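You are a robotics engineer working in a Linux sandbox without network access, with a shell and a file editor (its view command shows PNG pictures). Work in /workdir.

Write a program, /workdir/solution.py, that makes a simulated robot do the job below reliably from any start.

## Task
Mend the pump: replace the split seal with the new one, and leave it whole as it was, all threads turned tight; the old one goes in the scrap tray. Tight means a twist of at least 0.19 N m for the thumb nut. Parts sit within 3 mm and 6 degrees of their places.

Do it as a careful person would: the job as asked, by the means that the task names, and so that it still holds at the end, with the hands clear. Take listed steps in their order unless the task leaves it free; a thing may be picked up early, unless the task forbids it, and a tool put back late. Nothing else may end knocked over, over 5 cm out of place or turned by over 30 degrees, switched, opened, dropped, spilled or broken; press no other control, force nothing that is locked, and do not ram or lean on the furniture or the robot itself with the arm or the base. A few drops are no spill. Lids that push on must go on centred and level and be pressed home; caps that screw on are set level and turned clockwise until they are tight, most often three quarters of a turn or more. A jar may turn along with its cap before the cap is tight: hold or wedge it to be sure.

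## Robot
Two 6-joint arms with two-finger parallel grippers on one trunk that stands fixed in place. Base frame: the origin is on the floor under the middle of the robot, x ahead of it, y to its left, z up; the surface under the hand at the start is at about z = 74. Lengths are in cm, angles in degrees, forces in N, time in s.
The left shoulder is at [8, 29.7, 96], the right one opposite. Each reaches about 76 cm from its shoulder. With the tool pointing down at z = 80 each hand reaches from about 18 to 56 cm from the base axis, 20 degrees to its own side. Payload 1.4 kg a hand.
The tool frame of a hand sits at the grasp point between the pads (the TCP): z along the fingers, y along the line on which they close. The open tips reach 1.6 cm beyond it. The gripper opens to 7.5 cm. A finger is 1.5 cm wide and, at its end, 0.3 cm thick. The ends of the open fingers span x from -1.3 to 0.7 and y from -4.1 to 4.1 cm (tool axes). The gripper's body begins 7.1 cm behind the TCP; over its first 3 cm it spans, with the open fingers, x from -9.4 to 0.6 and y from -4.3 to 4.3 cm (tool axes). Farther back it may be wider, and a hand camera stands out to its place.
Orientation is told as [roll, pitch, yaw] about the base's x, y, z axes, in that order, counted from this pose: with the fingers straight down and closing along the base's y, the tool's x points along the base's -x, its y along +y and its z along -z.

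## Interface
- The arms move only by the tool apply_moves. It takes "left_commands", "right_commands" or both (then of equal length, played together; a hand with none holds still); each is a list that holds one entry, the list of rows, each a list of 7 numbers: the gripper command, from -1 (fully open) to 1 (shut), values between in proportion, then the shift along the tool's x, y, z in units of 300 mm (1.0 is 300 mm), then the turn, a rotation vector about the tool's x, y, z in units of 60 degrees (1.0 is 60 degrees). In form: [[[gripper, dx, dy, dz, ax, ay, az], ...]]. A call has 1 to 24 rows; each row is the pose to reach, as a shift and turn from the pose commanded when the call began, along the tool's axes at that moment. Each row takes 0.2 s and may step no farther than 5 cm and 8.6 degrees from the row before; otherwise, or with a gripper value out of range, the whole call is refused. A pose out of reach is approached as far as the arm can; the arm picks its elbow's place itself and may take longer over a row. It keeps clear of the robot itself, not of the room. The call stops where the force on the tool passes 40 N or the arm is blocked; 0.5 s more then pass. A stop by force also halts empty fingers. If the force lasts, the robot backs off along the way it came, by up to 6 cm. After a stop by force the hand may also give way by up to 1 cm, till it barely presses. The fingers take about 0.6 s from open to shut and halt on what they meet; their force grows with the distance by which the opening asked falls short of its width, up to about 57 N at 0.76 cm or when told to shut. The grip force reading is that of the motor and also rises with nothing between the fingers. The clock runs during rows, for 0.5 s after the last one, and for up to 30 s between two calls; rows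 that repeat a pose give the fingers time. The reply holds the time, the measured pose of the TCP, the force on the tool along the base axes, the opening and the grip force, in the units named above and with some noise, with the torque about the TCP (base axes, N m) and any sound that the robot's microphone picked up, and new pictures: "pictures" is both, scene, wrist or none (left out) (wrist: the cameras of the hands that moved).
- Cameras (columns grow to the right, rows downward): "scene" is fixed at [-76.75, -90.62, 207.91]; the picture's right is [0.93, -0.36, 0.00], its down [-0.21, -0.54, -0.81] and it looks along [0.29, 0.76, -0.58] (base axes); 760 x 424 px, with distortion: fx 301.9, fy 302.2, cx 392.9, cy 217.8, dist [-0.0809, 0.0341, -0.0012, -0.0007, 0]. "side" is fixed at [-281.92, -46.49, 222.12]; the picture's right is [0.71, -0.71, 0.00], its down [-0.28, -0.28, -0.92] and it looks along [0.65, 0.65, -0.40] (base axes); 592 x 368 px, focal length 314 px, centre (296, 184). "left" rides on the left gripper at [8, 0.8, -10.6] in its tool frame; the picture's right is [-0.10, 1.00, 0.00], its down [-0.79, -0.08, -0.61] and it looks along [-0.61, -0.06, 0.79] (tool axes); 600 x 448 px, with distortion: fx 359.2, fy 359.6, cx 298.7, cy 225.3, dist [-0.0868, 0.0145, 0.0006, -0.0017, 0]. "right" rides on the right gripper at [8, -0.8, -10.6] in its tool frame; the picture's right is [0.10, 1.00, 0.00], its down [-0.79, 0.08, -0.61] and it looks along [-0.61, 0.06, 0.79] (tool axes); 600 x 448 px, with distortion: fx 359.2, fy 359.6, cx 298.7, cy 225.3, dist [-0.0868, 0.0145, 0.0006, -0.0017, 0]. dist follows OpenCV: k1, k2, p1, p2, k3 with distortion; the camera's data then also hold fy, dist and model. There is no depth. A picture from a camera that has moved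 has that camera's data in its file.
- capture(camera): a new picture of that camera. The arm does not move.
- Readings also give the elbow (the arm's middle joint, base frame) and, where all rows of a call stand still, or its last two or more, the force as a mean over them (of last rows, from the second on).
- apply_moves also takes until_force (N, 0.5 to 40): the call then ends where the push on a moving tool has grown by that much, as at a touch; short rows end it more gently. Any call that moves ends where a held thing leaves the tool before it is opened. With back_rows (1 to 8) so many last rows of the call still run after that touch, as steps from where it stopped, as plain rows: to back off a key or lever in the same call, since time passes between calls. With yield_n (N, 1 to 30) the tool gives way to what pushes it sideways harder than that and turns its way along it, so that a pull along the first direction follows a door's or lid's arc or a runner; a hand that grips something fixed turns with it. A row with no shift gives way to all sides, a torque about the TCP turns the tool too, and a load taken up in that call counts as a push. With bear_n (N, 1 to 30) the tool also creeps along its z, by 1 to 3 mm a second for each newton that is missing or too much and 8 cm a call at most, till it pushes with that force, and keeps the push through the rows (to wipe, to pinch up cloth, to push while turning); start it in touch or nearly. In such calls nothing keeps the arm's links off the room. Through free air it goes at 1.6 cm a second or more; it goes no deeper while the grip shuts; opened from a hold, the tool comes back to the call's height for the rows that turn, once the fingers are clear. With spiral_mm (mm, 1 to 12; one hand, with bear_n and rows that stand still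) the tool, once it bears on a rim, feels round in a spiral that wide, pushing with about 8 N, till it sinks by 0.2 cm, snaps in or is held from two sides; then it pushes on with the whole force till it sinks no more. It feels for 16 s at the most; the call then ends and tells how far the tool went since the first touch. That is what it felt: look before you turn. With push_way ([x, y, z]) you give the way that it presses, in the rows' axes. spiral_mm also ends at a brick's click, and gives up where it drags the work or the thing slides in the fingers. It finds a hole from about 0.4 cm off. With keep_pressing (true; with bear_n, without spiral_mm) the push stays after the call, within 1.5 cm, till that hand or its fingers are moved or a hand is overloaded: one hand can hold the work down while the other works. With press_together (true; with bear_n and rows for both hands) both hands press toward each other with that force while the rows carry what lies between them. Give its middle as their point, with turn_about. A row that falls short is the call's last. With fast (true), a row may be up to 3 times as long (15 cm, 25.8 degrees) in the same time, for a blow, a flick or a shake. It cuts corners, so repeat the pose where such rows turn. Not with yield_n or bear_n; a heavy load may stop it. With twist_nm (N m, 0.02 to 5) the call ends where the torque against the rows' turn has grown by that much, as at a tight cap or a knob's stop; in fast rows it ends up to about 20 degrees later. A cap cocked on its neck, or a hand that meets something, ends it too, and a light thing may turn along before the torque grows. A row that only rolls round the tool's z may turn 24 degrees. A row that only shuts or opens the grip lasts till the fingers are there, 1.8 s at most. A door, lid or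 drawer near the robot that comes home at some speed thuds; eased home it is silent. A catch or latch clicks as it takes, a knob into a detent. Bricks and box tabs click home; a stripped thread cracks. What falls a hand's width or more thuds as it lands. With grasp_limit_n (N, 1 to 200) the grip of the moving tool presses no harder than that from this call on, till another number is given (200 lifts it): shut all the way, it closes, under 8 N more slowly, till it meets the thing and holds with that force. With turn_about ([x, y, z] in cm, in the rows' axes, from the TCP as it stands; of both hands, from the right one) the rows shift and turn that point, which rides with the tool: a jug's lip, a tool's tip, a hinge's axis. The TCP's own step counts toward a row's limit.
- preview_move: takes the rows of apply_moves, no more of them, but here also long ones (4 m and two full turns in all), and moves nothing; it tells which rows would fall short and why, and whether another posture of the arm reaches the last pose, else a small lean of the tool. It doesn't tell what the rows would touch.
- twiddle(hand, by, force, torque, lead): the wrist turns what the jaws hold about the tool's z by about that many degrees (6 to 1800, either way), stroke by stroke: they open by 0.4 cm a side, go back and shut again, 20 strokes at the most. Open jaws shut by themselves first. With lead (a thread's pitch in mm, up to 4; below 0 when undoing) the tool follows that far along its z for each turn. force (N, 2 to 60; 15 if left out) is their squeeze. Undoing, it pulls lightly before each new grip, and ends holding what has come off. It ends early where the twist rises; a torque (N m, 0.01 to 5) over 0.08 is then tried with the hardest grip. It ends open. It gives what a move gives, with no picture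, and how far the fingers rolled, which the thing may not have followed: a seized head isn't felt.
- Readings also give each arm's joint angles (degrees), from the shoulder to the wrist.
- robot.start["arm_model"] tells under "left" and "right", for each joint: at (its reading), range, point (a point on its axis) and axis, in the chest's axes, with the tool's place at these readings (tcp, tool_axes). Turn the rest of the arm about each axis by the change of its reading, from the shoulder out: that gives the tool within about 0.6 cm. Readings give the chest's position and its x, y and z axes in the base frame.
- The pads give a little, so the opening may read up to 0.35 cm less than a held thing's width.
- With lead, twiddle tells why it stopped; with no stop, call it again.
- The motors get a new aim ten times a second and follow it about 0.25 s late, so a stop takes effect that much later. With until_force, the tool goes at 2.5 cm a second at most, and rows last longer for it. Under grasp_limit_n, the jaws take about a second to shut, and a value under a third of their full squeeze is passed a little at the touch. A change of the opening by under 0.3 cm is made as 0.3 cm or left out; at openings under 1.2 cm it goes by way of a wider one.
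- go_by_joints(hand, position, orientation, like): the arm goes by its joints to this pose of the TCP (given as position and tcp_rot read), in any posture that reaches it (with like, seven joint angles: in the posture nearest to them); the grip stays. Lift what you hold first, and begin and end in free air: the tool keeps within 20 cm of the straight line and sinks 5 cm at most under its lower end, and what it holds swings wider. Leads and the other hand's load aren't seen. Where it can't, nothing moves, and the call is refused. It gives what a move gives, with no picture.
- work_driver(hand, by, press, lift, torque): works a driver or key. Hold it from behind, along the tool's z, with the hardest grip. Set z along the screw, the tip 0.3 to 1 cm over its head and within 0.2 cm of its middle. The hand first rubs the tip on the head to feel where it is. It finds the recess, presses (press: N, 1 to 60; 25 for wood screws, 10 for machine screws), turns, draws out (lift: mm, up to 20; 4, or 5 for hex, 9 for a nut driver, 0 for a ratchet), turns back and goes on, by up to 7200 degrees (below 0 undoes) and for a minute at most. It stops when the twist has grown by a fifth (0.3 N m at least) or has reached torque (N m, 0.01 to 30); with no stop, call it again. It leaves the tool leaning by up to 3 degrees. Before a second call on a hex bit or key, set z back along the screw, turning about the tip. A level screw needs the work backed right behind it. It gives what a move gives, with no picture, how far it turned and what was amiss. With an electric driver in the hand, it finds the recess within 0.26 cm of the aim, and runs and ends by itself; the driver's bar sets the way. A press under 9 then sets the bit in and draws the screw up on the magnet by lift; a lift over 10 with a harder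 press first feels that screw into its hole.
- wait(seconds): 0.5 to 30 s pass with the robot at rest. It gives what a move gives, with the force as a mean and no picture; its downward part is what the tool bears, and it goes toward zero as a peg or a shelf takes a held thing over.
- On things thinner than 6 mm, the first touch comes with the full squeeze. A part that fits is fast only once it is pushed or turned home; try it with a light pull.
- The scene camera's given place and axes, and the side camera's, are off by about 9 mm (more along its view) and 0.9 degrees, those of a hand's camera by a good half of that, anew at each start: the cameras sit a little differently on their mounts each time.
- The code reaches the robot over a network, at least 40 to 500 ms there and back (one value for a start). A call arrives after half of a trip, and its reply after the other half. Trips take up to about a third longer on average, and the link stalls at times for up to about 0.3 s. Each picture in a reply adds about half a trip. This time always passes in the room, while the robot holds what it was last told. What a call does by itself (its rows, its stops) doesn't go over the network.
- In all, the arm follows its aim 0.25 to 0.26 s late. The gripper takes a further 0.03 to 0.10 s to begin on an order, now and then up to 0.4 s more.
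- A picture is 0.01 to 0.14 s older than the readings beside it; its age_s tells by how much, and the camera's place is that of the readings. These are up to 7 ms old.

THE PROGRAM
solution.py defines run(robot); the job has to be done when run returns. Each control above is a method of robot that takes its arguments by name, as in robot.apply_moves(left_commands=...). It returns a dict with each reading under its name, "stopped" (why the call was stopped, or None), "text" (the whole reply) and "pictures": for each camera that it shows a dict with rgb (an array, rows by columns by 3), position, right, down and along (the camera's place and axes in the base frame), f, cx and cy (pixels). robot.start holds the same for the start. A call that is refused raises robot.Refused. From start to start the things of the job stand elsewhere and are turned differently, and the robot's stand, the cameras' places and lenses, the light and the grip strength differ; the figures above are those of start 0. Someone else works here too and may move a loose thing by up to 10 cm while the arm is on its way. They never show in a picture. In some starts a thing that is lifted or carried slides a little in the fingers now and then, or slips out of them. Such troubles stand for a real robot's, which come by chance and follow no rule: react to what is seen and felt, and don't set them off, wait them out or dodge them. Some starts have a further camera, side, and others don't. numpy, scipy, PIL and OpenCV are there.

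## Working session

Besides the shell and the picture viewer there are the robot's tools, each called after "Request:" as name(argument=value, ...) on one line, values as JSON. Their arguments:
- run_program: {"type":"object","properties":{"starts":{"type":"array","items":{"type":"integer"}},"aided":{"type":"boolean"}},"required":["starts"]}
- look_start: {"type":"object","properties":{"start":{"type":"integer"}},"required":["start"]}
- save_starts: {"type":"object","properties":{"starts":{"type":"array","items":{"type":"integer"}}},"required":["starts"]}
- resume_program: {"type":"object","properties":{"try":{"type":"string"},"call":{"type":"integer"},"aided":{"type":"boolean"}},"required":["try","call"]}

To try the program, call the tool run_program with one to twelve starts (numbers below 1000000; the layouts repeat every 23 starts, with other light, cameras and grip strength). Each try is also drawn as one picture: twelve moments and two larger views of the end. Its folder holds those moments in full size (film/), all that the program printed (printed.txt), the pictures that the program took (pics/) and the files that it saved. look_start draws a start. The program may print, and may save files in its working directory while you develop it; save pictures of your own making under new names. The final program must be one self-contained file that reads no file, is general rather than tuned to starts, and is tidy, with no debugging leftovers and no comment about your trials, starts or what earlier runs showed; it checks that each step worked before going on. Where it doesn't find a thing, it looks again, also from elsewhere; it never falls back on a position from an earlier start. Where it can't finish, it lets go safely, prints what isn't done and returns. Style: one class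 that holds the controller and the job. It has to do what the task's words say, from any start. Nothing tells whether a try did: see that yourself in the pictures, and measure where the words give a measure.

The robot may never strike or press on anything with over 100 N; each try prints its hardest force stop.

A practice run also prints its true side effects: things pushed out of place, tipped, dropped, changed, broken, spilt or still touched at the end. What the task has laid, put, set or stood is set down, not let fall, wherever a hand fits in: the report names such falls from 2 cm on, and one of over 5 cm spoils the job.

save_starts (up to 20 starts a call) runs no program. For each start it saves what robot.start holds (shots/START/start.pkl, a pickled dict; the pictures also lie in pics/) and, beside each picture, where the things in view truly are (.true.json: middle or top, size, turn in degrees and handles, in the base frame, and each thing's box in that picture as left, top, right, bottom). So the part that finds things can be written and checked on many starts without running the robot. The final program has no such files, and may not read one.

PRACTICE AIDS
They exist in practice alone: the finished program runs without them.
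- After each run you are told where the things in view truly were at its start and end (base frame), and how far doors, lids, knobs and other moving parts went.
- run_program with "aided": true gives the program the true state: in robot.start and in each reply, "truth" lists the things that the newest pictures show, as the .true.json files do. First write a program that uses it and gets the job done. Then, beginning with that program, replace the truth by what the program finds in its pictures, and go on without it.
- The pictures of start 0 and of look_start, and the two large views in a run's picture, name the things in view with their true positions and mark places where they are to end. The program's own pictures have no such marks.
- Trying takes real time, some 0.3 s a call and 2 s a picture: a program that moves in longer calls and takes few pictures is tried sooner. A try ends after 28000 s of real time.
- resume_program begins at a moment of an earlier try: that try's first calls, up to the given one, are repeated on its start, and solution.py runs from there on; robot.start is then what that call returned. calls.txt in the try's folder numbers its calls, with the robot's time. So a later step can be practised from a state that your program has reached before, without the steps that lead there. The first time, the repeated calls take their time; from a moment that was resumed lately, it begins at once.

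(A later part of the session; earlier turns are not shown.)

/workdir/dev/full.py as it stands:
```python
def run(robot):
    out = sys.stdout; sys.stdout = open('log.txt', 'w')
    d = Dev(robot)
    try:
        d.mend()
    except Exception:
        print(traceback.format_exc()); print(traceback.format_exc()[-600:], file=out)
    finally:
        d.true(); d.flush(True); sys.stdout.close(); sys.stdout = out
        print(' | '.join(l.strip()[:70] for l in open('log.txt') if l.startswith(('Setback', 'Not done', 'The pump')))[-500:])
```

```bash
cd /workdir; wc -l dev/p1_geom.py dev/p2_ctl.py dev/p3_job.py dev/p9_dev.py dev/full.py; cat dev/p1_geom.py
```

```text
  506 dev/p1_geom.py
  488 dev/p2_ctl.py
  584 dev/p3_job.py
   94 dev/p9_dev.py
   10 dev/full.py
 1682 total
"""Replaces the split seal of a dosing pump.

Lengths are in cm and angles in degrees. Poses are 4x4 matrices, and unless said otherwise they are
given in the bench frame: its origin lies on the service board under the pump's axis, z points up, y runs
along the yoke and x away from the robot.
"""
from contextlib import suppress
from itertools import islice
from types import SimpleNamespace as Record

import cv2
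import numpy as np
from numpy.linalg import inv, norm
from scipy.linalg import block_diag
from scipy.spatial.transform import Rotation


# ---------------------------------------------------------------- poses

def frame(position=(0, 0, 0), axes=None):
    pose = np.eye(4)
    pose[:3, 3] = position
    if axes is not None:
        pose[:3, :3] = axes
    return pose


def rot(vector):
    return Rotation.from_rotvec(vector, degrees=True).as_matrix()


def attitude(yaw, tilt, roll=0.0):
    """Tool axes with the fingers raised from straight down by tilt, toward the heading yaw."""
    return Rotation.from_euler('xyz', [roll, -tilt, yaw], degrees=True).as_matrix() @ np.diag([-1.0, 1.0, -1.0])


def carry(pose, points):
    return np.asarray(points) @ pose[:3, :3].T + pose[:3, 3]


def nudged(pose, step):
    """The pose shifted by step[:3] and turned about its own origin by step[3:]."""
    return frame(pose[:3, 3] + step[:3], rot(step[3:]) @ pose[:3, :3])


def gap(to, start):
    """The step that nudges start onto to."""
    turn = Rotation.from_matrix(to[:3, :3] @ start[:3, :3].T).as_rotvec(degrees=True)
    return np.r_[to[:3, 3] - start[:3, 3], turn]


def heading(pose):
    return np.degrees(np.arctan2(-pose[1, 0], -pose[0, 0]))


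def between(start, end, share):
    """A tool pose on the way from start to end; the hand turns by the front, as its wrist requires."""
    turn = np.r_[end[:3, 3] - start[:3, 3], 0, 0, heading(end) - heading(start)]
    rest = gap(nudged(end, -turn), start)
    return nudged(nudged(start, share * rest), share * turn)


def raised(pose, height):
    return frame((0, 0, height)) @ pose


def spread(*sigmas):
    return np.diag(np.square(sigmas).astype(float))


def lever(offset, axes=np.eye(3)):
    """The matrix that makes of a step in given axes about one point the step about a point offset from it."""
    matrix = np.eye(6)
    matrix[:3, 3:] = np.radians(np.cross(np.eye(3), offset)).T
    return matrix @ np.kron(np.eye(2), axes)


def lean(pose):
    return np.degrees(np.arccos(min(pose[2, 2], 1)))


def yaw_of(pose):
    """How far a part that looks the same from both ends is turned."""
    return (np.degrees(np.arctan2(pose[1, 0], pose[0, 0])) + 90) % 180 - 90


def ahead(yaw):
    return rot((0, 0, yaw))[:, 0]


# ---------------------------------------------------------------- arm kinematics

JOINTS = [0, 1, 3, 4, 5, 6]
STIFFNESS = np.array([1.4, 1.4, 1.4, 0.175, 0.175, 0.175])  # N m a degree


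def forward(chain, angles):
    """The tool's pose and its Jacobian (cm and degrees a degree), in the base frame."""
    moved, axes, points = np.eye(4), [], []
    for axis, point, turn in zip(chain.axes, chain.points, Rotation.from_rotvec(
            chain.axes * (angles - chain.at)[:, None], degrees=True).as_matrix()):
        axes.append(moved[:3, :3] @ axis)
        points.append(carry(moved, point))
        moved = moved @ frame(point - turn @ point, turn)
    tool = moved @ chain.tool
    return tool, np.c_[np.radians(np.cross(axes, tool[:3, 3] - points)), axes].T


def dead_band(chain, angles):
    """How far each joint's command has to lead before it moves; the shoulder's grows with the arm's reach."""
    tool, _ = forward(chain, angles)
    reach = norm((carry(tool, (-4, 0, -14)) - chain.points[0])[:2])
    return np.array([0.22, max(0.35, 0.027 * reach - 0.25), 0.58, 0.6, 0.55, 0.4])


def inverse(chain, pose, seed, margin=0.0):
    """The joint angles that come nearest to a pose in the base frame, and the step by which they miss it."""
    def assess(angles):
        tool, jacobian = forward(chain, angles)
        return angles, gap(pose, tool) * weight, jacobian * weight[:, None]

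    low, high = chain.range[:, 0] + margin, chain.range[:, 1] - margin
    weight, damping = np.array([1, 1, 1, 0.1, 0.1, 0.1]), 1e-4
    angles, miss, jacobian = assess(np.clip(seed, low, high))
    for _ in range(40):
        if norm(miss) < 0.002 or damping > 1:
            break
        pull = jacobian.T @ miss
        usable = jacobian * np.where(pull < 0, angles > low, angles < high)
        step = np.linalg.solve(usable.T @ usable + damping * np.eye(6), usable.T @ miss)
        trial = assess(np.clip(angles + step * 20 / max(20, np.abs(step).max()), low, high))
        if norm(trial[1]) < norm(miss) - 1e-4:
            (angles, miss, jacobian), damping = trial, max(damping / 4, 1e-5)
        else:
            damping *= 10
    return angles, miss / weight


# ---------------------------------------------------------------- shapes

def prism(radius, low, high, half=(0, 0), hole=0.0, at=None, rims=(0, 1), bevel=0.0):
    """An upright cylinder or, with half, a box whose corners are rounded; rims lists the ends that show."""
    return Record(radius=radius, ends=(low, high), half=np.array(half, float), hole=hole,
                  at=np.eye(4) if at is None else at, rims=rims, bevel=bevel)


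def segment(start, end):
    """Edge samples along a line. A sample is a row of six: a point and the edge's direction there."""
    start, way = np.array(start, float), np.subtract(end, start)
    count = max(2, round(norm(way) / 0.25))
    return np.c_[start + (np.arange(count)[:, None] + 0.5) / count * way, np.tile(way / norm(way), (count, 1))]


def polyline(points):
    return np.vstack([segment(a, b) for a, b in zip(points, points[1:])])


def contour(radius, height, half=(0, 0)):
    """Edge samples anticlockwise round a circle or a rounded box."""
    count = 4 * max(2, round(radius * 8))
    angle = (np.arange(count) + 0.5) * 2 * np.pi / count
    (hx, hy), cos, sin = half, np.cos(angle), np.sin(angle)
    edges = [np.c_[radius * cos + np.sign(cos) * hx, radius * sin + np.sign(sin) * hy,
                   np.full(count, height), -sin, cos, np.zeros(count)][:count if radius > 0.3 else 0]]
    for side in (-1, 1) if hy else ():
        x, y = side * (hx + radius), side * (hy + radius)
        edges += [segment((x, -side * hy, height), (x, side * hy, height)),
                  segment((side * hx, y, height), (-side * hx, y, height))]
    return np.vstack(edges)


def silhouette(edges, solid, eye, facing):
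    """Moves the samples of a contour to where a bevelled wall stands out; it faces outward (1) or inward (-1)."""
    (low, high), bevel = solid.ends, solid.bevel
    normals, toward = facing * np.c_[edges[:, 4], -edges[:, 3]], eye - edges[:, :3]
    corner = np.digitize(np.degrees(np.arctan2(toward[:, 2], (toward[:, :2] * normals).sum(1))), (45, 90, 135))
    places = edges[:, :2] - normals * np.array([bevel, 0, 0, bevel])[corner, None]
    edges = np.c_[places, np.array([low, low + bevel, high - bevel, high])[corner], edges[:, 3:]]
    return edges[np.isin(corner // 2, solid.rims)]


def outline(solid, eye):
    """The edge samples of a prism seen from eye: its rims and the two sides of its silhouette."""
    eye, (hx, hy), radius, top = carry(inv(solid.at), eye), solid.half, solid.radius, solid.ends[1]
    if solid.bevel:
        edges = [silhouette(contour(radius, top, solid.half), solid, eye, 1),
                 silhouette(contour(solid.hole, top), solid, eye, -1)]
    else:
        edges = [contour(radius, solid.ends[k], solid.half) for k in solid.rims] + [contour(solid.hole, top)]
    eye = eye[:2]
    corners = np.array([(hx, hy), (hx, -hy), (-hx, hy), (-hx, -hy)]) - eye
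    distance = np.maximum(norm(corners, axis=1), radius + 0.01)
    for side in (-1, 1) if solid.ends[1] - solid.ends[0] > 0.2 else ():
        bearing = np.arctan2(corners[:, 1], corners[:, 0]) + side * np.arcsin(radius / distance)
        k = np.argmax(side * np.sin(bearing - np.arctan2(-eye[1], -eye[0])))
        x, y = eye + np.sqrt(distance[k] ** 2 - radius ** 2) * np.array([np.cos(bearing[k]), np.sin(bearing[k])])
        edges.append(segment((x, y, solid.ends[0] + solid.bevel), (x, y, top - solid.bevel)))
    return carry_edges(solid.at, np.vstack(edges))


def carry_edges(pose, edges):
    return np.c_[carry(pose, edges[:, :3]), edges[:, 3:] @ pose[:3, :3].T]


def placed(shape, pose):
    return [Record(**{**vars(solid), 'at': pose @ solid.at}) for solid in shape]


def hidden(points, eye, solid):
    """Which of the points the prism hides from eye."""
    into = inv(solid.at)
    start = carry(into, points)
    ray = carry(into, eye) - start + 1e-9
    half = solid.half + solid.radius * (0.7 if solid.half[1] else 1) - 0.02
    a, b = (np.r_[-half, solid.ends[0] + 0.02] - start) / ray, (np.r_[half, solid.ends[1] - 0.02] - start) / ray
    enter, leave = np.maximum(np.minimum(a, b).max(1), 0), np.minimum(np.maximum(a, b).min(1), 1)

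    def off_axis(share):
        return norm(start[:, :2] + share[:, None] * ray[:, :2], axis=1)

    blocked = (enter < leave) & (np.maximum(off_axis(enter), off_axis(leave)) > solid.hole + solid.bevel + 0.02)
    if solid.half[1]:
        return blocked
    nearest = -(start[:, :2] * ray[:, :2]).sum(1) / (ray[:, :2] ** 2).sum(1)
    return blocked & (off_axis(np.clip(nearest, enter, np.maximum(enter, leave))) < solid.radius - solid.bevel - 0.02)


def seen_edges(shape, eye, others=()):
    edges = np.vstack([outline(solid, eye) for solid in shape])
    for solid in [*shape, *others]:
        edges = edges[~hidden(edges[:, :3], eye, solid)]
    return edges


STUD_Y, STUD_TOP = 4.5, 14.0
BLOCK = [prism(0.1, 0.3, 3.18, (3.4, 5.5)), prism(1.75, 3.2, 5.0, rims=(1,), bevel=0.15),
         prism(0.01, -0.03, 0.0, (1.0, 3.0), at=frame((-3.61, 0, 1.7), rot((0, -90, 0))), rims=(1,))]
for _side in (-1, 1):
    _port = frame((0, 0, 1.75), rot((-90 * _side, 0, 0)))
    BLOCK += [prism(0.39, 3.2, STUD_TOP, at=frame((0, _side * STUD_Y, 0)), bevel=0.13),
              prism(0.4, 4.99, 5.0, at=frame((0, _side * 0.75, 0)), rims=(1,)),
              prism(0.58, 5.7, 7.45, at=_port, rims=()), prism(1.22, 7.45, 7.78, at=_port)]
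SEAL = [prism(2.6, 0, 1.0, hole=1.8, bevel=0.1)]
YOKE = [prism(0.8, 0, 1.0, (0.9, 5.1), bevel=0.08), prism(1.15, 0.99, 1.0, rims=(1,)),
        *(prism(0.43, 0.99, 1.0, at=frame((0, y, 0)), rims=(1,)) for y in (-STUD_Y, STUD_Y))]
NUT = [prism(0.9, 0, 0.5, rims=(0,)), prism(1.35, 0.5, 1.6, bevel=0.1), prism(0.41, 1.59, 1.6, rims=(1,))]
TRAY = [prism(0.8, 0, 2.8, (4.2, 4.7))]
BARREL = [prism(2.29, 0, 6.4), prism(2.28, 6.4, 7.4), prism(1.05, 7.4, 8.2, rims=()),  # cylinder, guide bush
          prism(0.6, 8.2, 11.2, rims=(1,), bevel=0.2)]  # the piston's rod


def footprint(shape):
    return np.vstack([carry(solid.at, contour(solid.radius, solid.ends[0], solid.half)[::3, :3]) for solid in shape])


def clearance(points, solid):
    """How near the points come to the prism when they are lowered straight from above."""
    reach = np.abs(solid.at[:3, :3]) @ np.r_[solid.half + solid.radius, np.ptp(solid.ends) / 2]
    middle = carry(solid.at, (0, 0, np.mean(solid.ends)))
    if solid.at[2, 2] > 0.9:
        aside = norm(np.maximum(np.abs(carry(inv(solid.at), points)[:, :2]) - solid.half, 0), axis=1) - solid.radius
    else:
        aside = norm(np.maximum(np.abs(points - middle)[:, :2] - reach[:2], 0), axis=1)
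    return np.maximum(aside, points[:, 2] - middle[2] - reach[2]).min()


# The two edges of a finger that show against the background, in the tool frame with the jaws shut.
FINGER_INNER = np.array([(0.55, 0.02, 1.58), (-0.35, 0.02, 1.58), (-0.95, 0.02, 1.12), (-1.49, 0.03, 0.57),
                         (-2.41, 0.06, -0.55), (-3.35, 0.115, -1.66), (-4.6, 0.2, -3.0)])
FINGER_OUTER = np.array([(0.62, 0.3, 1.42), (0.62, 0.54, 0.11), (0.62, 0.72, -0.92), (0.62, 0.9, -1.47),
                         (0.62, 1.28, -2.38), (0.62, 1.76, -3.53), (0.62, 2.18, -4.51), (0.55, 2.41, -5.04)])
FINGER_ROOT = np.array([(0.45, 2.55, -5.5), (0.5, 2.6, -7.5), (0.5, 0, -8), (-7, 0, -5.5)])


def fingers(points, width):
    return [(points + (0, width / 2, 0)) * (1, side, 1) for side in (-1, 1)]


def hand_points(width):
    """Points on the underside of the fingers, the gripper's body, the wrist and the camera."""
    rim = polyline(np.vstack([FINGER_OUTER[::-1], FINGER_INNER, [(-8.8, 0, -5.3)]]))[::2, :3] * (1, 0, 1)
    thickness = np.interp(rim[:, 2], (-5.3, -2, 0, 1.6), (2.5, 1.1, 0.55, 0.3))
    finger = np.vstack([rim + np.outer(thickness * share, (0, 1, 0)) for share in (0, 0.5, 1)])
    body = [(x, y, -6.3) for x in np.linspace(-9.4, 0.6, 9) for y in np.linspace(-4.3, 4.3, 8)]
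    camera = [(x, y, -10.6 + 0.77 * (x - 8)) for x in np.linspace(6, 10, 5) for y in np.linspace(-3, 3, 6)]
    strut = segment((0.6, 0, -10), (6, 0, -11))[::4, :3]
    return np.vstack([*fingers(finger, width), body, camera, strut, contour(5, -14)[::6, :3] - (4.4, 0, 0)])


# ---------------------------------------------------------------- pictures

# Hue, its tolerance and the least saturation, on OpenCV's scales.
COLOURS = {'orange': (15, 10, 85), 'blue': (109, 10, 160), 'red': (177, 8, 120)}


def picture_pose(picture):
    axes = Rotation.from_matrix(np.c_[picture['right'], picture['down'], picture['along']])
    return frame(picture['position'], axes.as_matrix())


def make_view(picture):
    """A picture with its lens and its colour gradients; free marks the pixels that may be used."""
    smooth = cv2.GaussianBlur(24 * np.sqrt(picture['rgb'].astype(np.float32) + 20), (0, 0), 0.9)
    free = np.zeros(smooth.shape[:2], np.float32)
    free[3:-3, 3:-3] = 1
    return Record(rgb=picture['rgb'], focal=np.array([picture['f'], picture.get('fy', picture['f'])]),
                  centre=np.array([picture['cx'], picture['cy']]), dist=picture.get('dist', np.zeros(5)), free=free,
                  du=cv2.Sobel(smooth, -1, 1, 0) / 8, dv=cv2.Sobel(smooth, -1, 0, 1) / 8)


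def project(view, points):
    """Pixels of points given in the camera's frame."""
    x, y = np.moveaxis(np.clip(points[..., :2] / np.maximum(points[..., 2:], 0.5), -1.4, 1.4), -1, 0)
    k1, k2, p1, p2, k3 = view.dist
    r = x * x + y * y
    gain = 1 + r * (k1 + r * (k2 + r * k3))
    bent = [x * gain + 2 * p1 * x * y + p2 * (r + 2 * x * x), y * gain + p1 * (r + 2 * y * y) + 2 * p2 * x * y]
    return np.stack(bent, -1) * view.focal + view.centre


def sample(image, pixels):
    pixels = pixels.astype(np.float32)
    return cv2.remap(image, pixels[..., 0], pixels[..., 1], cv2.INTER_LINEAR)


def project_edges(view, pose, edges):
    """The pixels of edge samples and the edges' normals there."""
    pixels = project(view, carry(pose, edges[:, :3]))
    along = project(view, carry(pose, edges[:, :3] + 0.01 * edges[:, 3:])) - pixels
    return pixels, along[:, ::-1] * (-1, 1) / (norm(along, axis=1)[:, None] + 1e-9)


def edge_strength(view, pixels, normals):
    """The contrast across each edge (rows) at each of the pixels tried for it (columns)."""
    du, dv = sample(view.du, pixels), sample(view.dv, pixels)
    nu, nv = normals.astype(np.float32).T[:, :, None, None]
    return np.sqrt(np.maximum(((du * nu + dv * nv) ** 2 - 2 * (du * nv - dv * nu) ** 2).mean(-1), 0))


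def match_edges(view, pixels, normals, blur):
    """For each sample the offset along its normal to the edges nearby, its weight, and how well it matches."""
    steps = np.arange(-3 * blur - 1, 3 * blur + 1.01, 0.5)
    strength = edge_strength(view, pixels[:, None] + steps[:, None] * normals[:, None], normals)
    before, here, after = strength[:, :-2], strength[:, 1:-1], strength[:, 2:]
    peak = (here > before) & (here >= after)
    offset = steps[1:-1] + peak * 0.25 * (before - after) / np.minimum(before - 2 * here + after, -1e-6)
    votes = peak * here ** 2 / (here ** 2 + 16) * np.exp(-0.5 * (offset / blur) ** 2)
    total = votes.sum(1)
    weight = np.minimum(total, 1) * total / (total + 0.15)
    return (votes * offset).sum(1) / (total + 1e-9), weight, votes.max(1)


def scan_edges(view, pose, edges, reach):
    """A square of shifts up to reach pixels, and for each how well the shifted edges match the picture."""
    steps = np.arange(-reach, reach + 1, 1.5)
    shifts = np.stack(np.meshgrid(steps, steps), -1).reshape(-1, 2)
    pixels, normals = project_edges(view, pose, edges[::1 + len(edges) // 400])
    strength = edge_strength(view, pixels[:, None] + shifts, normals) ** 2
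    return shifts, cv2.GaussianBlur((strength / (strength + 25)).mean(0).reshape(len(steps), -1), (0, 0), 0.8)


def unmasked(view, pose, edges):
    if not len(edges):
        return edges
    return edges[sample(view.free, project(view, carry(pose, edges[None, :, :3])))[0] > 0.99]


def on_one_line(edges):
    """Which pairs of samples lie on the same straight edge."""
    turns, jumps = np.diff(edges[:, 3:], axis=0), np.cross(np.diff(edges[:, :3], axis=0), edges[1:, 3:])
    line = np.r_[0, np.cumsum(norm(turns, axis=1) + norm(jumps, axis=1) > 1e-4)]
    return (line[:, None] == line).astype(float)


def fit_edges(view, edges_from, place, prior, trust=lambda step: 1.0):
    """Fits a model to a picture.

    place(step) is the model's pose in the camera's frame, for a step of six with the covariance prior, and
    edges_from(eye) gives its edge samples. Returns the step, its covariance and its quality: the share of
    edges found, times trust(step). Glints shift a straight edge as a whole, so its samples share an error.
    """
    def linearise(step):
        pose = place(step)
        edges = unmasked(view, pose, edges_from(inv(pose)[:3, 3]))
        if len(edges) < 12:
            return edges, None
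        pixels = project(view, carry(pose, edges[:, :3]))
        moved = [project(view, carry(place(step + 0.01 * unit), edges[:, :3])) for unit in np.eye(6)]
        return edges, 100 * (np.stack(moved, -1) - pixels[..., None])

    def refine(step):
        for blur in (3.0, 2.0, 1.4, 1.0):
            if blur > 1.2 * reach and blur > 1.5:
                continue
            edges, flow = linearise(step)
            if flow is None:
                return nothing
            together = on_one_line(edges)
            for _ in range(3):
                pixels, normals = project_edges(view, place(step), edges)
                offset, weight, quality = match_edges(view, pixels, normals, blur)
                slope = np.einsum('ij,ijk->ik', normals, flow)
                weight = weight / (blur ** 2 * (1 + len(edges) / 150))
                pull = slope.T * weight
                pull = pull - pull @ together * weight / (0.5 + together @ weight)
                cov = inv(pull @ slope + stiffness)
                step = step + cov @ (pull @ offset - stiffness @ step)
        quality = quality.mean() * trust(step)
        merit = quality - 0.15 * (step @ stiffness @ step) / np.sqrt(len(edges))
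        return Record(step=step, cov=cov, quality=quality, merit=merit, count=len(edges))

    stiffness, nothing = inv(prior), Record(step=np.zeros(6), cov=prior, quality=0.0, merit=-1.0, count=0)
    edges, flow = linearise(np.zeros(6))
    if flow is None:
        return nothing
    flow = flow.mean(0)
    scatter = flow @ prior @ flow.T + 0.5 * np.eye(2)
    reach = min(np.sqrt(scatter.diagonal().max()), 16)
    shifts, score = scan_edges(view, place(np.zeros(6)), edges, 3 * reach)
    score -= 0.003 * np.einsum('ij,jk,ik->i', shifts, inv(scatter), shifts).reshape(score.shape)
    peaks = np.flatnonzero(score >= cv2.dilate(score, np.ones((3, 3))))
    starts = shifts[peaks[np.argsort(-score.ravel()[peaks])[:3]]] @ (prior @ flow.T @ inv(scatter)).T
    return max(map(refine, [np.zeros(6), *starts]), key=lambda fit: fit.merit)


def fit_mount(view, mount, width):
    """The camera's true pose in the tool frame, from the fingers that it shows, and the share of edges found."""
    edges = np.vstack([polyline(line) for edge in (FINGER_INNER, FINGER_OUTER) for line in fingers(edge, width)])
    fits = []
    for depth in (0, -0.6, 0.6, -1.2, 1.2):
        guess = mount @ frame((0, 0, depth))
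        fit = fit_edges(view, lambda eye: edges, lambda step: inv(nudged(guess, step)), spread(*[0.45] * 6))
        fits.append((nudged(guess, fit.step), fit.quality))
    return max(fits, key=lambda fit: fit[1])


def mask_hand(view, mount, width):
    hand = np.zeros(view.free.shape, np.uint8)
    for finger in fingers(np.vstack([FINGER_INNER[::-1], FINGER_OUTER, FINGER_ROOT]), width):
        cv2.fillPoly(hand, [project(view, carry(inv(mount), finger)).round().astype(np.int32)], 1)
    body = project(view, carry(inv(mount), [(0.7, y, -6.2) for y in (-8, -4, 0, 4, 8)]))
    cv2.fillPoly(hand, [np.vstack([body, body[::-1] + (0, 999)]).round().astype(np.int32)], 1)
    view.free[cv2.dilate(hand, np.ones((9, 9), np.uint8)) > 0] = 0


def rays(view, pixels):
    """Directions in the camera's frame for pixels."""
    flat = cv2.undistortPoints(np.reshape((pixels - view.centre) / view.focal, (-1, 1, 2)), np.eye(3), view.dist)
    return np.c_[flat[:, 0], np.ones(len(flat))]


def on_level(view, pixels, height):
    """Where the rays through pixels meet a level plane."""
    ways = rays(view, pixels) @ view.pose[:3, :3].T
    return view.pose[:3, 3] + ways * ((height - view.pose[2, 3]) / np.minimum(ways[:, 2:], -0.05))


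def colour_mask(view, colour, strictness=1.0):
    hue, saturation, value = cv2.split(cv2.cvtColor(cv2.GaussianBlur(view.rgb, (0, 0), 1), cv2.COLOR_RGB2HSV))
    middle, width, least = COLOURS[colour]
    off = np.abs((hue.astype(int) - middle + 90) % 180 - 90)
    return (off <= width) & (saturation >= strictness * least) & (value > 35)


def blobs(view, colour, least=20):
    """The pixels of each patch of a colour."""
    count, labels = cv2.connectedComponents((colour_mask(view, colour) & (view.free > 0)).astype(np.uint8))
    sizes = np.bincount(labels.ravel(), minlength=count)
    return [np.argwhere(labels == k)[:, ::-1].astype(float) for k in range(1, count) if sizes[k] >= least]


def colour_share(view, colour, points):
    """The share of the points that show a colour, of those that the hand leaves free."""
    if not len(points):
        return 0.0
    pixels = project(view, carry(inv(view.pose), points))[None]
    free = sample(view.free, pixels) > 0.99
    return (sample(colour_mask(view, colour, 0.75).astype(np.float32), pixels) * free).sum() / max(free.sum(), 1)


def places_by_colour(view, colour, height, yaws):
    """Poses on the board for a thing that has a colour at some height."""
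    poses = []
    for patch in sorted(blobs(view, colour), key=len)[-4:]:
        points = on_level(view, patch, height)
        poses += [frame((points.min(0) + points.max(0)) / 2 * (1, 1, 0), rot((0, 0, yaw))) for yaw in yaws]
    return poses


def places_by_edges(view, shape, yaws, others):
    """The few poses on the board, near the camera, at which a shape's edges match best."""
    eye, scored = view.pose[:3, 3], []
    for x, y in np.mgrid[-18:19:3, -36:37:3].reshape(2, -1).T:
        foot = carry(inv(view.pose), (x, y, 0))
        if norm(eye[:2] - (x, y)) > 40 or norm(foot[:2]) > foot[2]:
            continue
        for yaw in yaws:
            pose = frame((x, y, 0), rot((0, 0, yaw)))
            seen = inv(view.pose) @ pose
            edges = seen_edges(shape, carry(inv(pose), eye), placed(others, inv(pose)))
            free = unmasked(view, seen, edges)
            if len(free) > max(25, 0.6 * len(edges)):
                shifts, score = scan_edges(view, seen, free, 1.6 * view.focal[0] / foot[2])
                pose[:3, 3] = on_level(view, project(view, foot) + shifts[score.argmax()], 0)[0]
                scored.append((score.max(), pose))
    return [pose for _, pose in sorted(scored, key=lambda entry: -entry[0])[:8]]
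```

```bash
cd /workdir; cat dev/p2_ctl.py | head -420
```

```text
# ---------------------------------------------------------------- the job

WORKPLACE = (41.0, 12.0, 74.8)  # where the search for the pump begins, at the height of the board
BOARD = np.array([16.0, 34.0])  # from the pump to the board's edges; the leaflet rises behind the far one
OPEN = 7.5
PITCH, THREAD = 0.125, 0.75  # a nut's rise in one turn, and until it is free
TIGHT = 0.38  # N m as read, of which about 0.05 is the wrist's friction
STROKE = 1.8  # how far the piston may rise before the cylinder comes along
SPIGOT_TOP, ROD_TOP = 5.0, 15.4
TILT = 20  # of the fingers from the vertical, so that the gripper's body clears the pump
SEAL_HOLD = 4.85  # the opening that holds a seal and leaves it nearly round
SEAL_TILT, SEAL_Y = 22.5, -0.5  # with this tilt and the pads this far ahead the hand passes both studs
PAD = np.array([-0.1, 0, 0.95])  # the middle of the pads' ends, in the tool frame
ELBOW_UP = np.array([0, 30, 90, 50, 90, 0.0])


class Setback(Exception):
    """A step went wrong in a way that another attempt may mend."""


def make_part(name, shape, seat=(0, 0, 0), width=0.0, pad=0.0, spot=(0, 0), weight=0.0, colour=None, place='pump'):
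    """A part that is width wide where the pads take it, pad above its foot, and is laid aside near spot.

    Its place is 'pump' (seated), 'loose' (on the pump, not seated), 'hand', 'board', 'tray' or None (unknown).
    """
    return Record(name=name, shape=shape, seat=frame(seat), pose=frame(seat), width=width, pad=pad, spot=spot,
                  weight=weight, colour=colour, place=place)


def waypoint(angles, opening=None, push=0.0):
    """Joint angles, the jaws' opening, and an upward force through the pads (N)."""
    return Record(angles=angles, opening=opening, push=push)


def grasp_at(point, yaw, tilt=TILT):
    return frame(point, attitude(yaw, tilt)) @ frame(-PAD)


class PumpMender:
    """Drives the arms, keeps track of where the hands and the parts are, and mends the pump."""

    def __init__(self, robot):
        self.robot, self.readings = robot, robot.start
        self.arms = {name: self.make_arm(name) for name in ('left', 'right')}
        self.arm = self.arms['right']
        self.bench, self.jolts = frame(WORKPLACE), 0
        self.nuts = [make_part(f'{name} nut', NUT, (0, side * STUD_Y, 12.6), 2.6, 1.1, (-9, 24 + 3 * side))
                     for name, side in (('left', 1), ('right', -1))]
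        self.yoke = make_part('yoke', YOKE, (0, 0, 11.6), 3.3, 1.0, (1, 17), 0.4)
        self.barrel = make_part('cylinder', BARREL, (0, 0, 4.2), 1.2, 10.1, (-8, 13), 2.8)
        self.old_seal = make_part('old seal', SEAL, (0, 0, 3.2), 5.1, 0.95, (-10, -8), colour='orange')
        self.new_seal = make_part('new seal', SEAL, (0, 0, 3.2), 5.1, 0.95, (-2, -14), colour='blue', place=None)
        self.tray = make_part('scrap tray', TRAY, colour='red', place=None)
        self.parts = [*self.nuts, self.yoke, self.barrel, self.old_seal, self.new_seal, self.tray]

    def make_arm(self, name):
        model, chest = self.readings['arm_model'][name], np.array(self.readings['chest position'])
        axes = np.array(model['axis'])[JOINTS]
        tool = frame(chest + model['tcp'], Rotation.from_matrix(np.transpose(model['tool_axes'])).as_matrix())
        chain = Record(at=np.array(model['at'])[JOINTS], range=np.array(model['range'])[JOINTS], tool=tool,
                       points=chest + np.array(model['point'])[JOINTS], axes=axes / norm(axes, axis=1)[:, None])
        chain.range[2, 0] = 20  # the elbow is kept bent
        arm = Record(name=name, chain=chain, angles=chain.at, load=np.zeros(6), doubt=np.full(6, 0.2), travel=0.0,
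                     sightings=[], opening=OPEN, held=None, grip=None, match=0.0, burden=0.0)
        self.update(arm)
        arm.command = arm.angles
        arm.given_mount = arm.mount = inv(arm.read) @ picture_pose(self.readings['pictures'][name])
        return arm

    # ------------------------------------------------------------ where the hand is

    def update(self, arm):
        """Takes in the newest readings of an arm."""
        roll, pitch, yaw = self.readings[f'{arm.name}_tcp_rot']
        read = frame(self.readings[f'{arm.name}_position'], attitude(yaw, -pitch, roll))
        angles, _ = inverse(arm.chain, read, np.array(self.readings[f'{arm.name}_joint angles'])[JOINTS], -20)
        arm.travel += norm(angles - arm.angles)
        arm.read, arm.angles, arm.width = read, angles, self.readings[f'{arm.name}_gripper_width']

    def error_sources(self, arm, angles):
        """How each lasting error (bench, joint zeros, camera mount) at its usual size shifts the tool."""
        tool, jacobian = forward(arm.chain, angles)
        return np.hstack([lever(tool[:3, 3] - self.bench[:3, 3]) * (1, 1, 0.5, 0.2, 0.2, 2),
                          jacobian * (0.5, 0.7, 0.7, 2, 2, 2), 0.4 * lever((0, 0, 0), tool[:3, :3])[:, 3:]])

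    def error(self, arm, angles):
        """The step from the read to the true tool pose and its covariance, in the base frame.

        It is a regression on the sightings of the pump, in which near postures and recent ones count most.
        The pump stands loose, so each jolt may have slid it a little, and the bench frame with it.
        """
        older = sorted(arm.sightings[:-2], key=lambda s: norm(s.angles - angles) + 0.01 * (arm.travel - s.travel))
        known = arm.sightings[-2:] + older[:12]
        jolts = np.array([self.jolts, *(s.jolts for s in known)])
        postures = np.array([angles, *(s.angles for s in known)])
        travels = np.array([arm.travel + norm(angles - arm.angles), *(s.travel for s in known)])
        sources = np.vstack([self.error_sources(arm, angles), *(s.sources for s in known)])
        near = np.exp(-0.5 * (norm(postures[:, None] - postures, axis=2) / 25) ** 2)
        recent = np.exp(-np.abs(travels[:, None] - travels) / 8)
        slides = sources[:, [0, 1, 5]] * (0.06, 0.06, 0.3)
        cov = (sources @ sources.T + slides @ slides.T * np.kron(np.minimum.outer(jolts, jolts), np.ones((6, 6)))
               + np.kron(near, spread(0.12, 0.12, 0.12, 0.35, 0.35, 0.35))
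               + np.kron(recent, spread(0.05, 0.05, 0.05, 0.15, 0.15, 0.15)))
        if not known:
            return np.zeros(6), cov
        gain = np.linalg.solve(cov[6:, 6:] + block_diag(*(s.noise for s in known)), cov[6:, :6]).T
        return gain @ np.concatenate([s.step for s in known]), cov[:6, :6] - gain @ cov[6:, :6]

    def tool(self):
        """The true pose of the working hand."""
        return inv(self.bench) @ nudged(self.arm.read, self.error(self.arm, self.arm.angles)[0])

    def pad(self):
        return carry(self.tool(), PAD)

    def held_pose(self):
        return self.tool() @ self.arm.grip

    def aim(self, goal, exact=True):
        """The joint angles that have to be read for the hand to truly be at goal."""
        arm, goal = self.arm, self.bench @ goal
        angles, _ = inverse(arm.chain, goal, ELBOW_UP, 1.5)
        angles, miss = inverse(arm.chain, nudged(goal, -self.error(arm, angles)[0]), angles, 1.5)
        if norm(miss[:3]) > 0.6 and exact or norm(miss[:3]) > 3 or norm(miss[3:]) > (8 if exact else 25):
            raise Setback('a pose is out of reach')
        return angles

    def reaches(self, goal, arm=None):
        arm, goal = arm or self.arm, self.bench @ goal
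        angles, miss = inverse(arm.chain, goal, ELBOW_UP, 5)
        if norm(miss) < 10:
            angles, miss = inverse(arm.chain, nudged(goal, -self.error(arm, angles)[0]), angles, 5)
        return norm(miss) < 0.1 and angles[2] > 28

    def bearing(self, point, arm=None):
        """The heading from an arm's shoulder to a point."""
        x, y = point[:2] - carry(inv(self.bench), (arm or self.arm).chain.points[0])[:2]
        return np.degrees(np.arctan2(y, x))

    # ------------------------------------------------------------ moving

    def follow(self, path, touching=False, **options):
        """Plays a path of waypoints with the working arm.

        A joint stays put until its command is a dead band away from it, so the command leads each joint by
        that much the way it is to go. The joints are springs, so a push is made by leading them further.
        """
        arm, longest = self.arm, (14, 25) if options.get('fast') else (4.8, 8.4)
        target = arm.angles + arm.load
        lead, run, rows = np.zeros(6), np.zeros(6), []
        last = start = forward(arm.chain, arm.command)[0]
        for point in path:
            tool, jacobian = forward(arm.chain, point.angles)
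            rise = (lever(tool[:3, :3] @ PAD) @ jacobian)[2]
            arm.load = np.degrees(rise) / 100 * (point.push + arm.burden) / STIFFNESS
            change, target = point.angles + arm.load - target, point.angles + arm.load
            run = np.where(np.abs(change) > 0.02, np.where(run * change > 0, run, 0) + change, run)
            lead = np.clip(lead + 14 * change, -1, 1)
            arm.command = np.clip(target + lead * dead_band(arm.chain, point.angles), *arm.chain.range.T)
            arm.opening = arm.opening if point.opening is None else point.opening
            step = gap(forward(arm.chain, arm.command)[0], last)
            count = 1 + int(max(norm(step[:3]) / longest[0], norm(step[3:]) / longest[1]))
            for _ in range(count):
                last = nudged(last, step / count)
                rows.append((last, arm.opening))
        before = arm.angles
        for first in range(0, len(rows), 24):
            shifts = [(gap(inv(start) @ pose, np.eye(4)), opening) for pose, opening in rows[first:first + 24]]
            self.send([[1 - 2 * opening / OPEN, *(shift / (30, 30, 30, 60, 60, 60)).round(6).tolist()]
                       for shift, opening in shifts], options)
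            start = rows[first:first + 24][-1][0]
        arm.doubt = arm.doubt + 3e-4 * norm(arm.angles - before)
        if not touching:
            self.learn_sag(run)

    def send(self, rows, options):
        """Makes one call. An early end of it, or jaws that have shut on nothing, is a setback."""
        arm = self.arm
        try:
            self.readings = self.robot.apply_moves(**{f'{arm.name}_commands': [rows]}, pictures='none', **options)
            reason = self.readings['stopped'] or 'out of reach' in self.readings['text'] and 'a pose was out of reach'
        except self.robot.Refused as refusal:
            reason = f'a move was refused: {refusal}'
        self.update(arm)
        if reason:
            arm.command, arm.load, arm.doubt = arm.angles, np.zeros(6), np.ones(6)
            self.jolts += 4
        if arm.held and arm.width < 0.75 * arm.held.width:
            self.lose_held()
        if reason:
            raise Setback(reason)

    def lose_held(self):
        arm, part = self.arm, self.arm.held
        part.pose, part.place, arm.held, arm.burden = self.held_pose(), None, None, 0.0
        raise Setback(f'the {part.name} slipped out of the fingers')

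    def learn_sag(self, run):
        """In free air a joint that has just run far lies a dead band behind its command; the rest is sag."""
        arm = self.arm
        band, sliding = dead_band(arm.chain, arm.angles), np.abs(run) > 1
        slack, gain = arm.command - arm.load - arm.angles, sliding * arm.doubt / (arm.doubt + 0.04)
        slack = slack - gain * (slack - np.sign(run) * band)
        arm.command = arm.angles + arm.load + np.clip(slack, -band - 0.5, band + 0.5)
        arm.doubt = (1 - gain) * arm.doubt

    def move(self, *goals, pace=3.0, touching=False, **how):
        """Goes through the goals in straight lines, by pace cm a row; all but the last may be missed a little."""
        chain, path, angles = self.arm.chain, [], self.arm.angles
        for goal in goals:
            last, end = forward(chain, angles)[0], forward(chain, self.aim(goal, goal is goals[-1]))[0]
            step = 2 * gap(between(last, end, 0.5), last)
            count = 1 + int(max(norm(step[:3]) / pace, norm(step[3:]) / min(7, 5 * pace)))
            for k in range(1, count + 1):
                angles, _ = inverse(chain, between(last, end, k / count), angles, 1.5)
                path.append(waypoint(angles, **how))
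        self.follow(path + path[-1:], touching)

    def rise(self, height, pace=1.5, touching=False):
        """Lifts the hand straight up, or as nearly as it reaches."""
        angles = self.aim(raised(self.tool(), height), False)
        read = forward(self.arm.chain, angles)[0]
        self.move(inv(self.bench) @ nudged(read, self.error(self.arm, angles)[0]), pace=pace, touching=touching)

    def press(self, goal, force):
        """Pushes down on what the hand touches at goal."""
        self.follow([waypoint(self.aim(goal), push=-force)] * 3, touching=True)

    def flow(self, point):
        """How each joint shifts a point of the tool and turns the tool, for a degree."""
        tool, jacobian = forward(self.arm.chain, self.arm.angles)
        return lever((0, 0, 0), self.bench[:3, :3].T) @ lever(tool[:3, :3] @ point) @ jacobian

    def by_shoulder(self, rise, point=PAD):
        """Joint angles that raise a point of the tool. One joint alone follows a known arc, whatever its friction."""
        return self.arm.angles + np.eye(6)[1] * rise / self.flow(point)[2, 1]

    def by_wrist(self, shift, turn=0.0, point=PAD):
        """Joint angles that shift a point of the tool sideways and turn it. The wrist makes the finest steps."""
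        return self.arm.angles + np.r_[0, 0, 0, np.linalg.solve(self.flow(point)[[0, 1, 5], 3:], np.r_[shift, turn])]

    def trim(self, angles):
        """Makes a fine step in free air; what the joints miss it by is put down to sag."""
        self.follow([waypoint(angles)] * 2, touching=True)
        self.arm.command = self.arm.command - np.clip(0.5 * (angles - self.arm.angles), -0.3, 0.3)

    def set_jaws(self, opening):
        self.follow([waypoint(self.arm.angles, opening)] * 2, touching=True)

    def travel(self, goal, **how):
        """Goes to a pose over whatever stands in the way."""
        here, arm = self.tool(), self.arm
        points = hand_points(max(arm.width, how.get('opening', 0)))
        if arm.held:
            points = np.vstack([points, carry(arm.grip, footprint(arm.held.shape))])
        step = 2 * gap(between(here, goal, 0.5), here)
        if norm(step[:2]) < 1.2 and norm(step[3:]) < 8:
            return self.move(goal, pace=2, **how)
        shares = np.linspace(0, 1, 3 + int(norm(step[:2]) + norm(step[3:]) / 4))[1:-1]
        obstacles = BLOCK + self.shapes('pump', 'loose', 'board')
        top = max(here[2, 3], goal[2, 3])
        for height in [None, *np.arange(top, top + 20, 1.5)]:
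            start, end = (pose if height is None else raised(pose, height - pose[2, 3]) for pose in (here, goal))
            swept = np.vstack([carry(between(start, end, share), points) for share in shares])
            if min(clearance(swept, solid) for solid in obstacles) > 1.5:
                break
        return self.move(*([] if height is None else [start, end]), goal, pace=4, **how)

    def park(self):
        """Lifts the working hand and draws it back to its own side."""
        side = 1 if self.arm.name == 'left' else -1
        self.travel(inv(self.bench) @ frame((27, 37 * side, 99), attitude(0, 10)))

    def use(self, arm):
        if arm is not self.arm:
            self.park()
            self.arm = arm
            self.find_pump()

    # ------------------------------------------------------------ seeing

    def shapes(self, *places, but=None):
        return [solid for part in self.parts if part.place in places and part is not but
                for solid in placed(part.shape, part.pose)]

    def shape_of(self, part):
        """A part's shape; the jaws narrow a seal along its y."""
        squashed = part is self.arm.held and part.shape is SEAL and self.arm.width < 5.02
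        return placed(SEAL, np.diag([1, self.arm.width / 5.2, 1, 1])) if squashed else part.shape

    def held_shape(self):
        return placed(self.shape_of(self.arm.held), self.held_pose()) if self.arm.held else []

    def others(self, part):
        """Everything that may hide a part."""
        held = [] if part is self.arm.held else self.held_shape()
        return BLOCK + self.shapes('pump', 'loose', 'board', but=part) + held

    def snapshot(self):
        """Takes a picture. The first good one with open jaws tells where the camera sits on the hand."""
        arm = self.arm
        view = make_view(self.robot.capture(camera=arm.name)['pictures'][arm.name])
        if arm.mount is arm.given_mount:
            mount, quality = fit_mount(view, arm.given_mount, arm.width)
            arm.mount = mount if quality > 0.7 else arm.mount
        mask_hand(view, arm.mount, arm.width)
        view.pose = self.tool() @ arm.mount
        return view

    def look(self, at_pump=False):
        """Takes a picture and, where it shows the pump, learns from it where the hand truly is."""
        view = self.snapshot()
        if not self.register(view) and at_pump:
            self.jolts += 10
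            if not self.register(view, 6):
                raise Setback('the pump is not where it was')
        return view

    def register(self, view, doubt=2):
        """Fits the pump's model to a picture and keeps the result as a sighting."""
        arm, tool = self.arm, self.bench @ self.tool()
        shape, others = BLOCK + self.shapes('pump'), self.shapes('loose', 'board') + self.held_shape()
        prior = doubt * self.error(arm, arm.angles)[1]
        fit = fit_edges(view, lambda eye: seen_edges(shape, eye, others),
                        lambda step: inv(nudged(tool, step) @ arm.mount) @ self.bench, prior)
        if fit.count < 150 or fit.quality < 0.38:
            return False
        noise = inv(inv(fit.cov) - 0.99 * inv(prior))
        step = gap(nudged(tool, noise @ inv(fit.cov) @ fit.step), arm.read)
        arm.sightings.append(Record(angles=arm.angles, travel=arm.travel, jolts=self.jolts, step=step, noise=noise,
                                    sources=self.error_sources(arm, arm.angles)))
        view.pose = self.tool() @ arm.mount
        return True

    def fit_shape(self, view, shape, pose, prior, others=(), face=None):
        """Fits a shape near pose; the fit gets the pose found. face is the colour of a seal's upper face."""
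        def trust(step):
            if face is None:
                return 1.0
            points = carry(nudged(pose, step) @ shape[0].at, contour(2.2, 1.0)[:, :3])
            for solid in others:
                points = points[~hidden(points, view.pose[:3, 3], solid)]
            return min(1.0, colour_share(view, face, points) / 0.8)

        near = placed(others, inv(pose))
        fit = fit_edges(view, lambda eye: seen_edges(shape, eye, near),
                        lambda step: inv(view.pose) @ nudged(pose, step), prior, trust)
        fit.pose = nudged(pose, fit.step)
        return fit

    def fit_part(self, view, part, pose, prior):
        face = part.colour if part.shape is SEAL else None
        return self.fit_shape(view, self.shape_of(part), pose, prior, self.others(part), face)

    def with_stroke(self, rise):
        """How the cylinder hangs below the hand if the held piston has risen that far in it."""
        grip = self.arm.grip
        return grip @ frame((0, 0, carry(inv(grip), PAD)[2] - self.barrel.pad - rise))

    def look_at_held(self, at_pump=False):
        """Looks how the held part sits in the fingers and returns its pose."""
        def fit_near(grip, *sigmas):
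            pose = tool @ grip
            about_pads = lever(pose[:3, 3] - carry(tool, PAD), tool[:3, :3])
            return self.fit_part(view, part, pose, about_pads @ spread(*sigmas) @ about_pads.T)

        view, arm, part = self.look(at_pump), self.arm, self.arm.held
        tool = self.tool()
        fit = fit_near(arm.grip, 0.12, 0.08, 0.12, 1.5, 2.5, 1.5)
        if part is self.barrel:
            fit = max(fit, *(fit_near(self.with_stroke(rise), 0.12, 0.08, 0.25, 1.5, 2.5, 1.5)
                             for rise in np.linspace(0, STROKE, 4)), key=lambda fit: fit.quality)
        if fit.quality < arm.match - 0.08:
            for turn in (0, -20, 20, -40, 40) if part.shape is SEAL else (0, -15, 15):
                other = fit_near(frame(PAD, rot((0, turn, 0))) @ frame(-PAD) @ arm.grip, 0.5, 0.1, 0.5, 2, 7, 2)
                fit = other if other.quality > fit.quality + 0.06 else fit
        if part.shape is SEAL and fit.quality < 0.2:
            self.lose_held()
        if fit.quality > 0.3:
            arm.grip, arm.match = inv(tool) @ fit.pose, (arm.match + fit.quality) / 2
        self.note('held', np.r_[gap(self.held_pose(), np.eye(4)), fit.quality])
        return self.held_pose()

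    def height_on_pump(self, part, height, doubt=0.25):
        """Looks how high a part sits on its stud or spigot, expecting it at about height."""
        view, tipping = self.look(True), 5 if part.shape is SEAL else 2
        guess = frame((*part.seat[:2, 3], height))
        fit = self.fit_part(view, part, guess, spread(0.08, 0.08, doubt, tipping, tipping, 1))
        self.note(part.name, np.r_[gap(fit.pose, np.eye(4)), fit.quality])
        if fit.quality > 0.35:
            part.pose = fit.pose if part.shape is SEAL else raised(guess, fit.step[2])
        else:
            part.place = None
            if not self.spot_on_pump(part, view):
                raise Setback(f'the {part.name} is not seen on the pump')
        return part.pose[2, 3]

    def locate(self, part, view, doubt):
        """Looks for a part on the board, about doubt from where it was."""
        fit = self.fit_part(view, part, part.pose, spread(doubt, doubt, min(doubt, 0.4), 0.7, 0.7, 10 * doubt))
        self.note('locate ' + part.name, np.r_[gap(fit.pose, np.eye(4)), fit.quality, fit.count])
        if fit.quality < 0.38 or fit.count < 25:
            part.place = None
            raise Setback(f'the {part.name} is not where it was')
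        part.pose = frame(fit.pose[:3, 3], rot((0, 0, yaw_of(fit.pose))))

    def views_of(self, point):
        """Takes pictures of a point from several sides, and then of the rest of the board."""
        rest = sorted(np.mgrid[-8:9:16, -24:25:16].reshape(2, -1).T, key=lambda other: norm(other - point[:2]))
        sides = [(point, turn) for turn in (0, -45, 45, -80)] + [(other, turn) for turn in (0, -50) for other in rest]
        for target, turn in sides:
            yaw = self.bearing(target) + turn
            poses = (grasp_at((*target[:2], 22) - back * ahead(yaw), yaw) for back in (11, 17, 23))
            pose = next(filter(self.reaches, poses), None)
            if pose is not None:
                self.travel(pose, **({} if self.arm.held else {'opening': OPEN}))
                yield self.snapshot()
```

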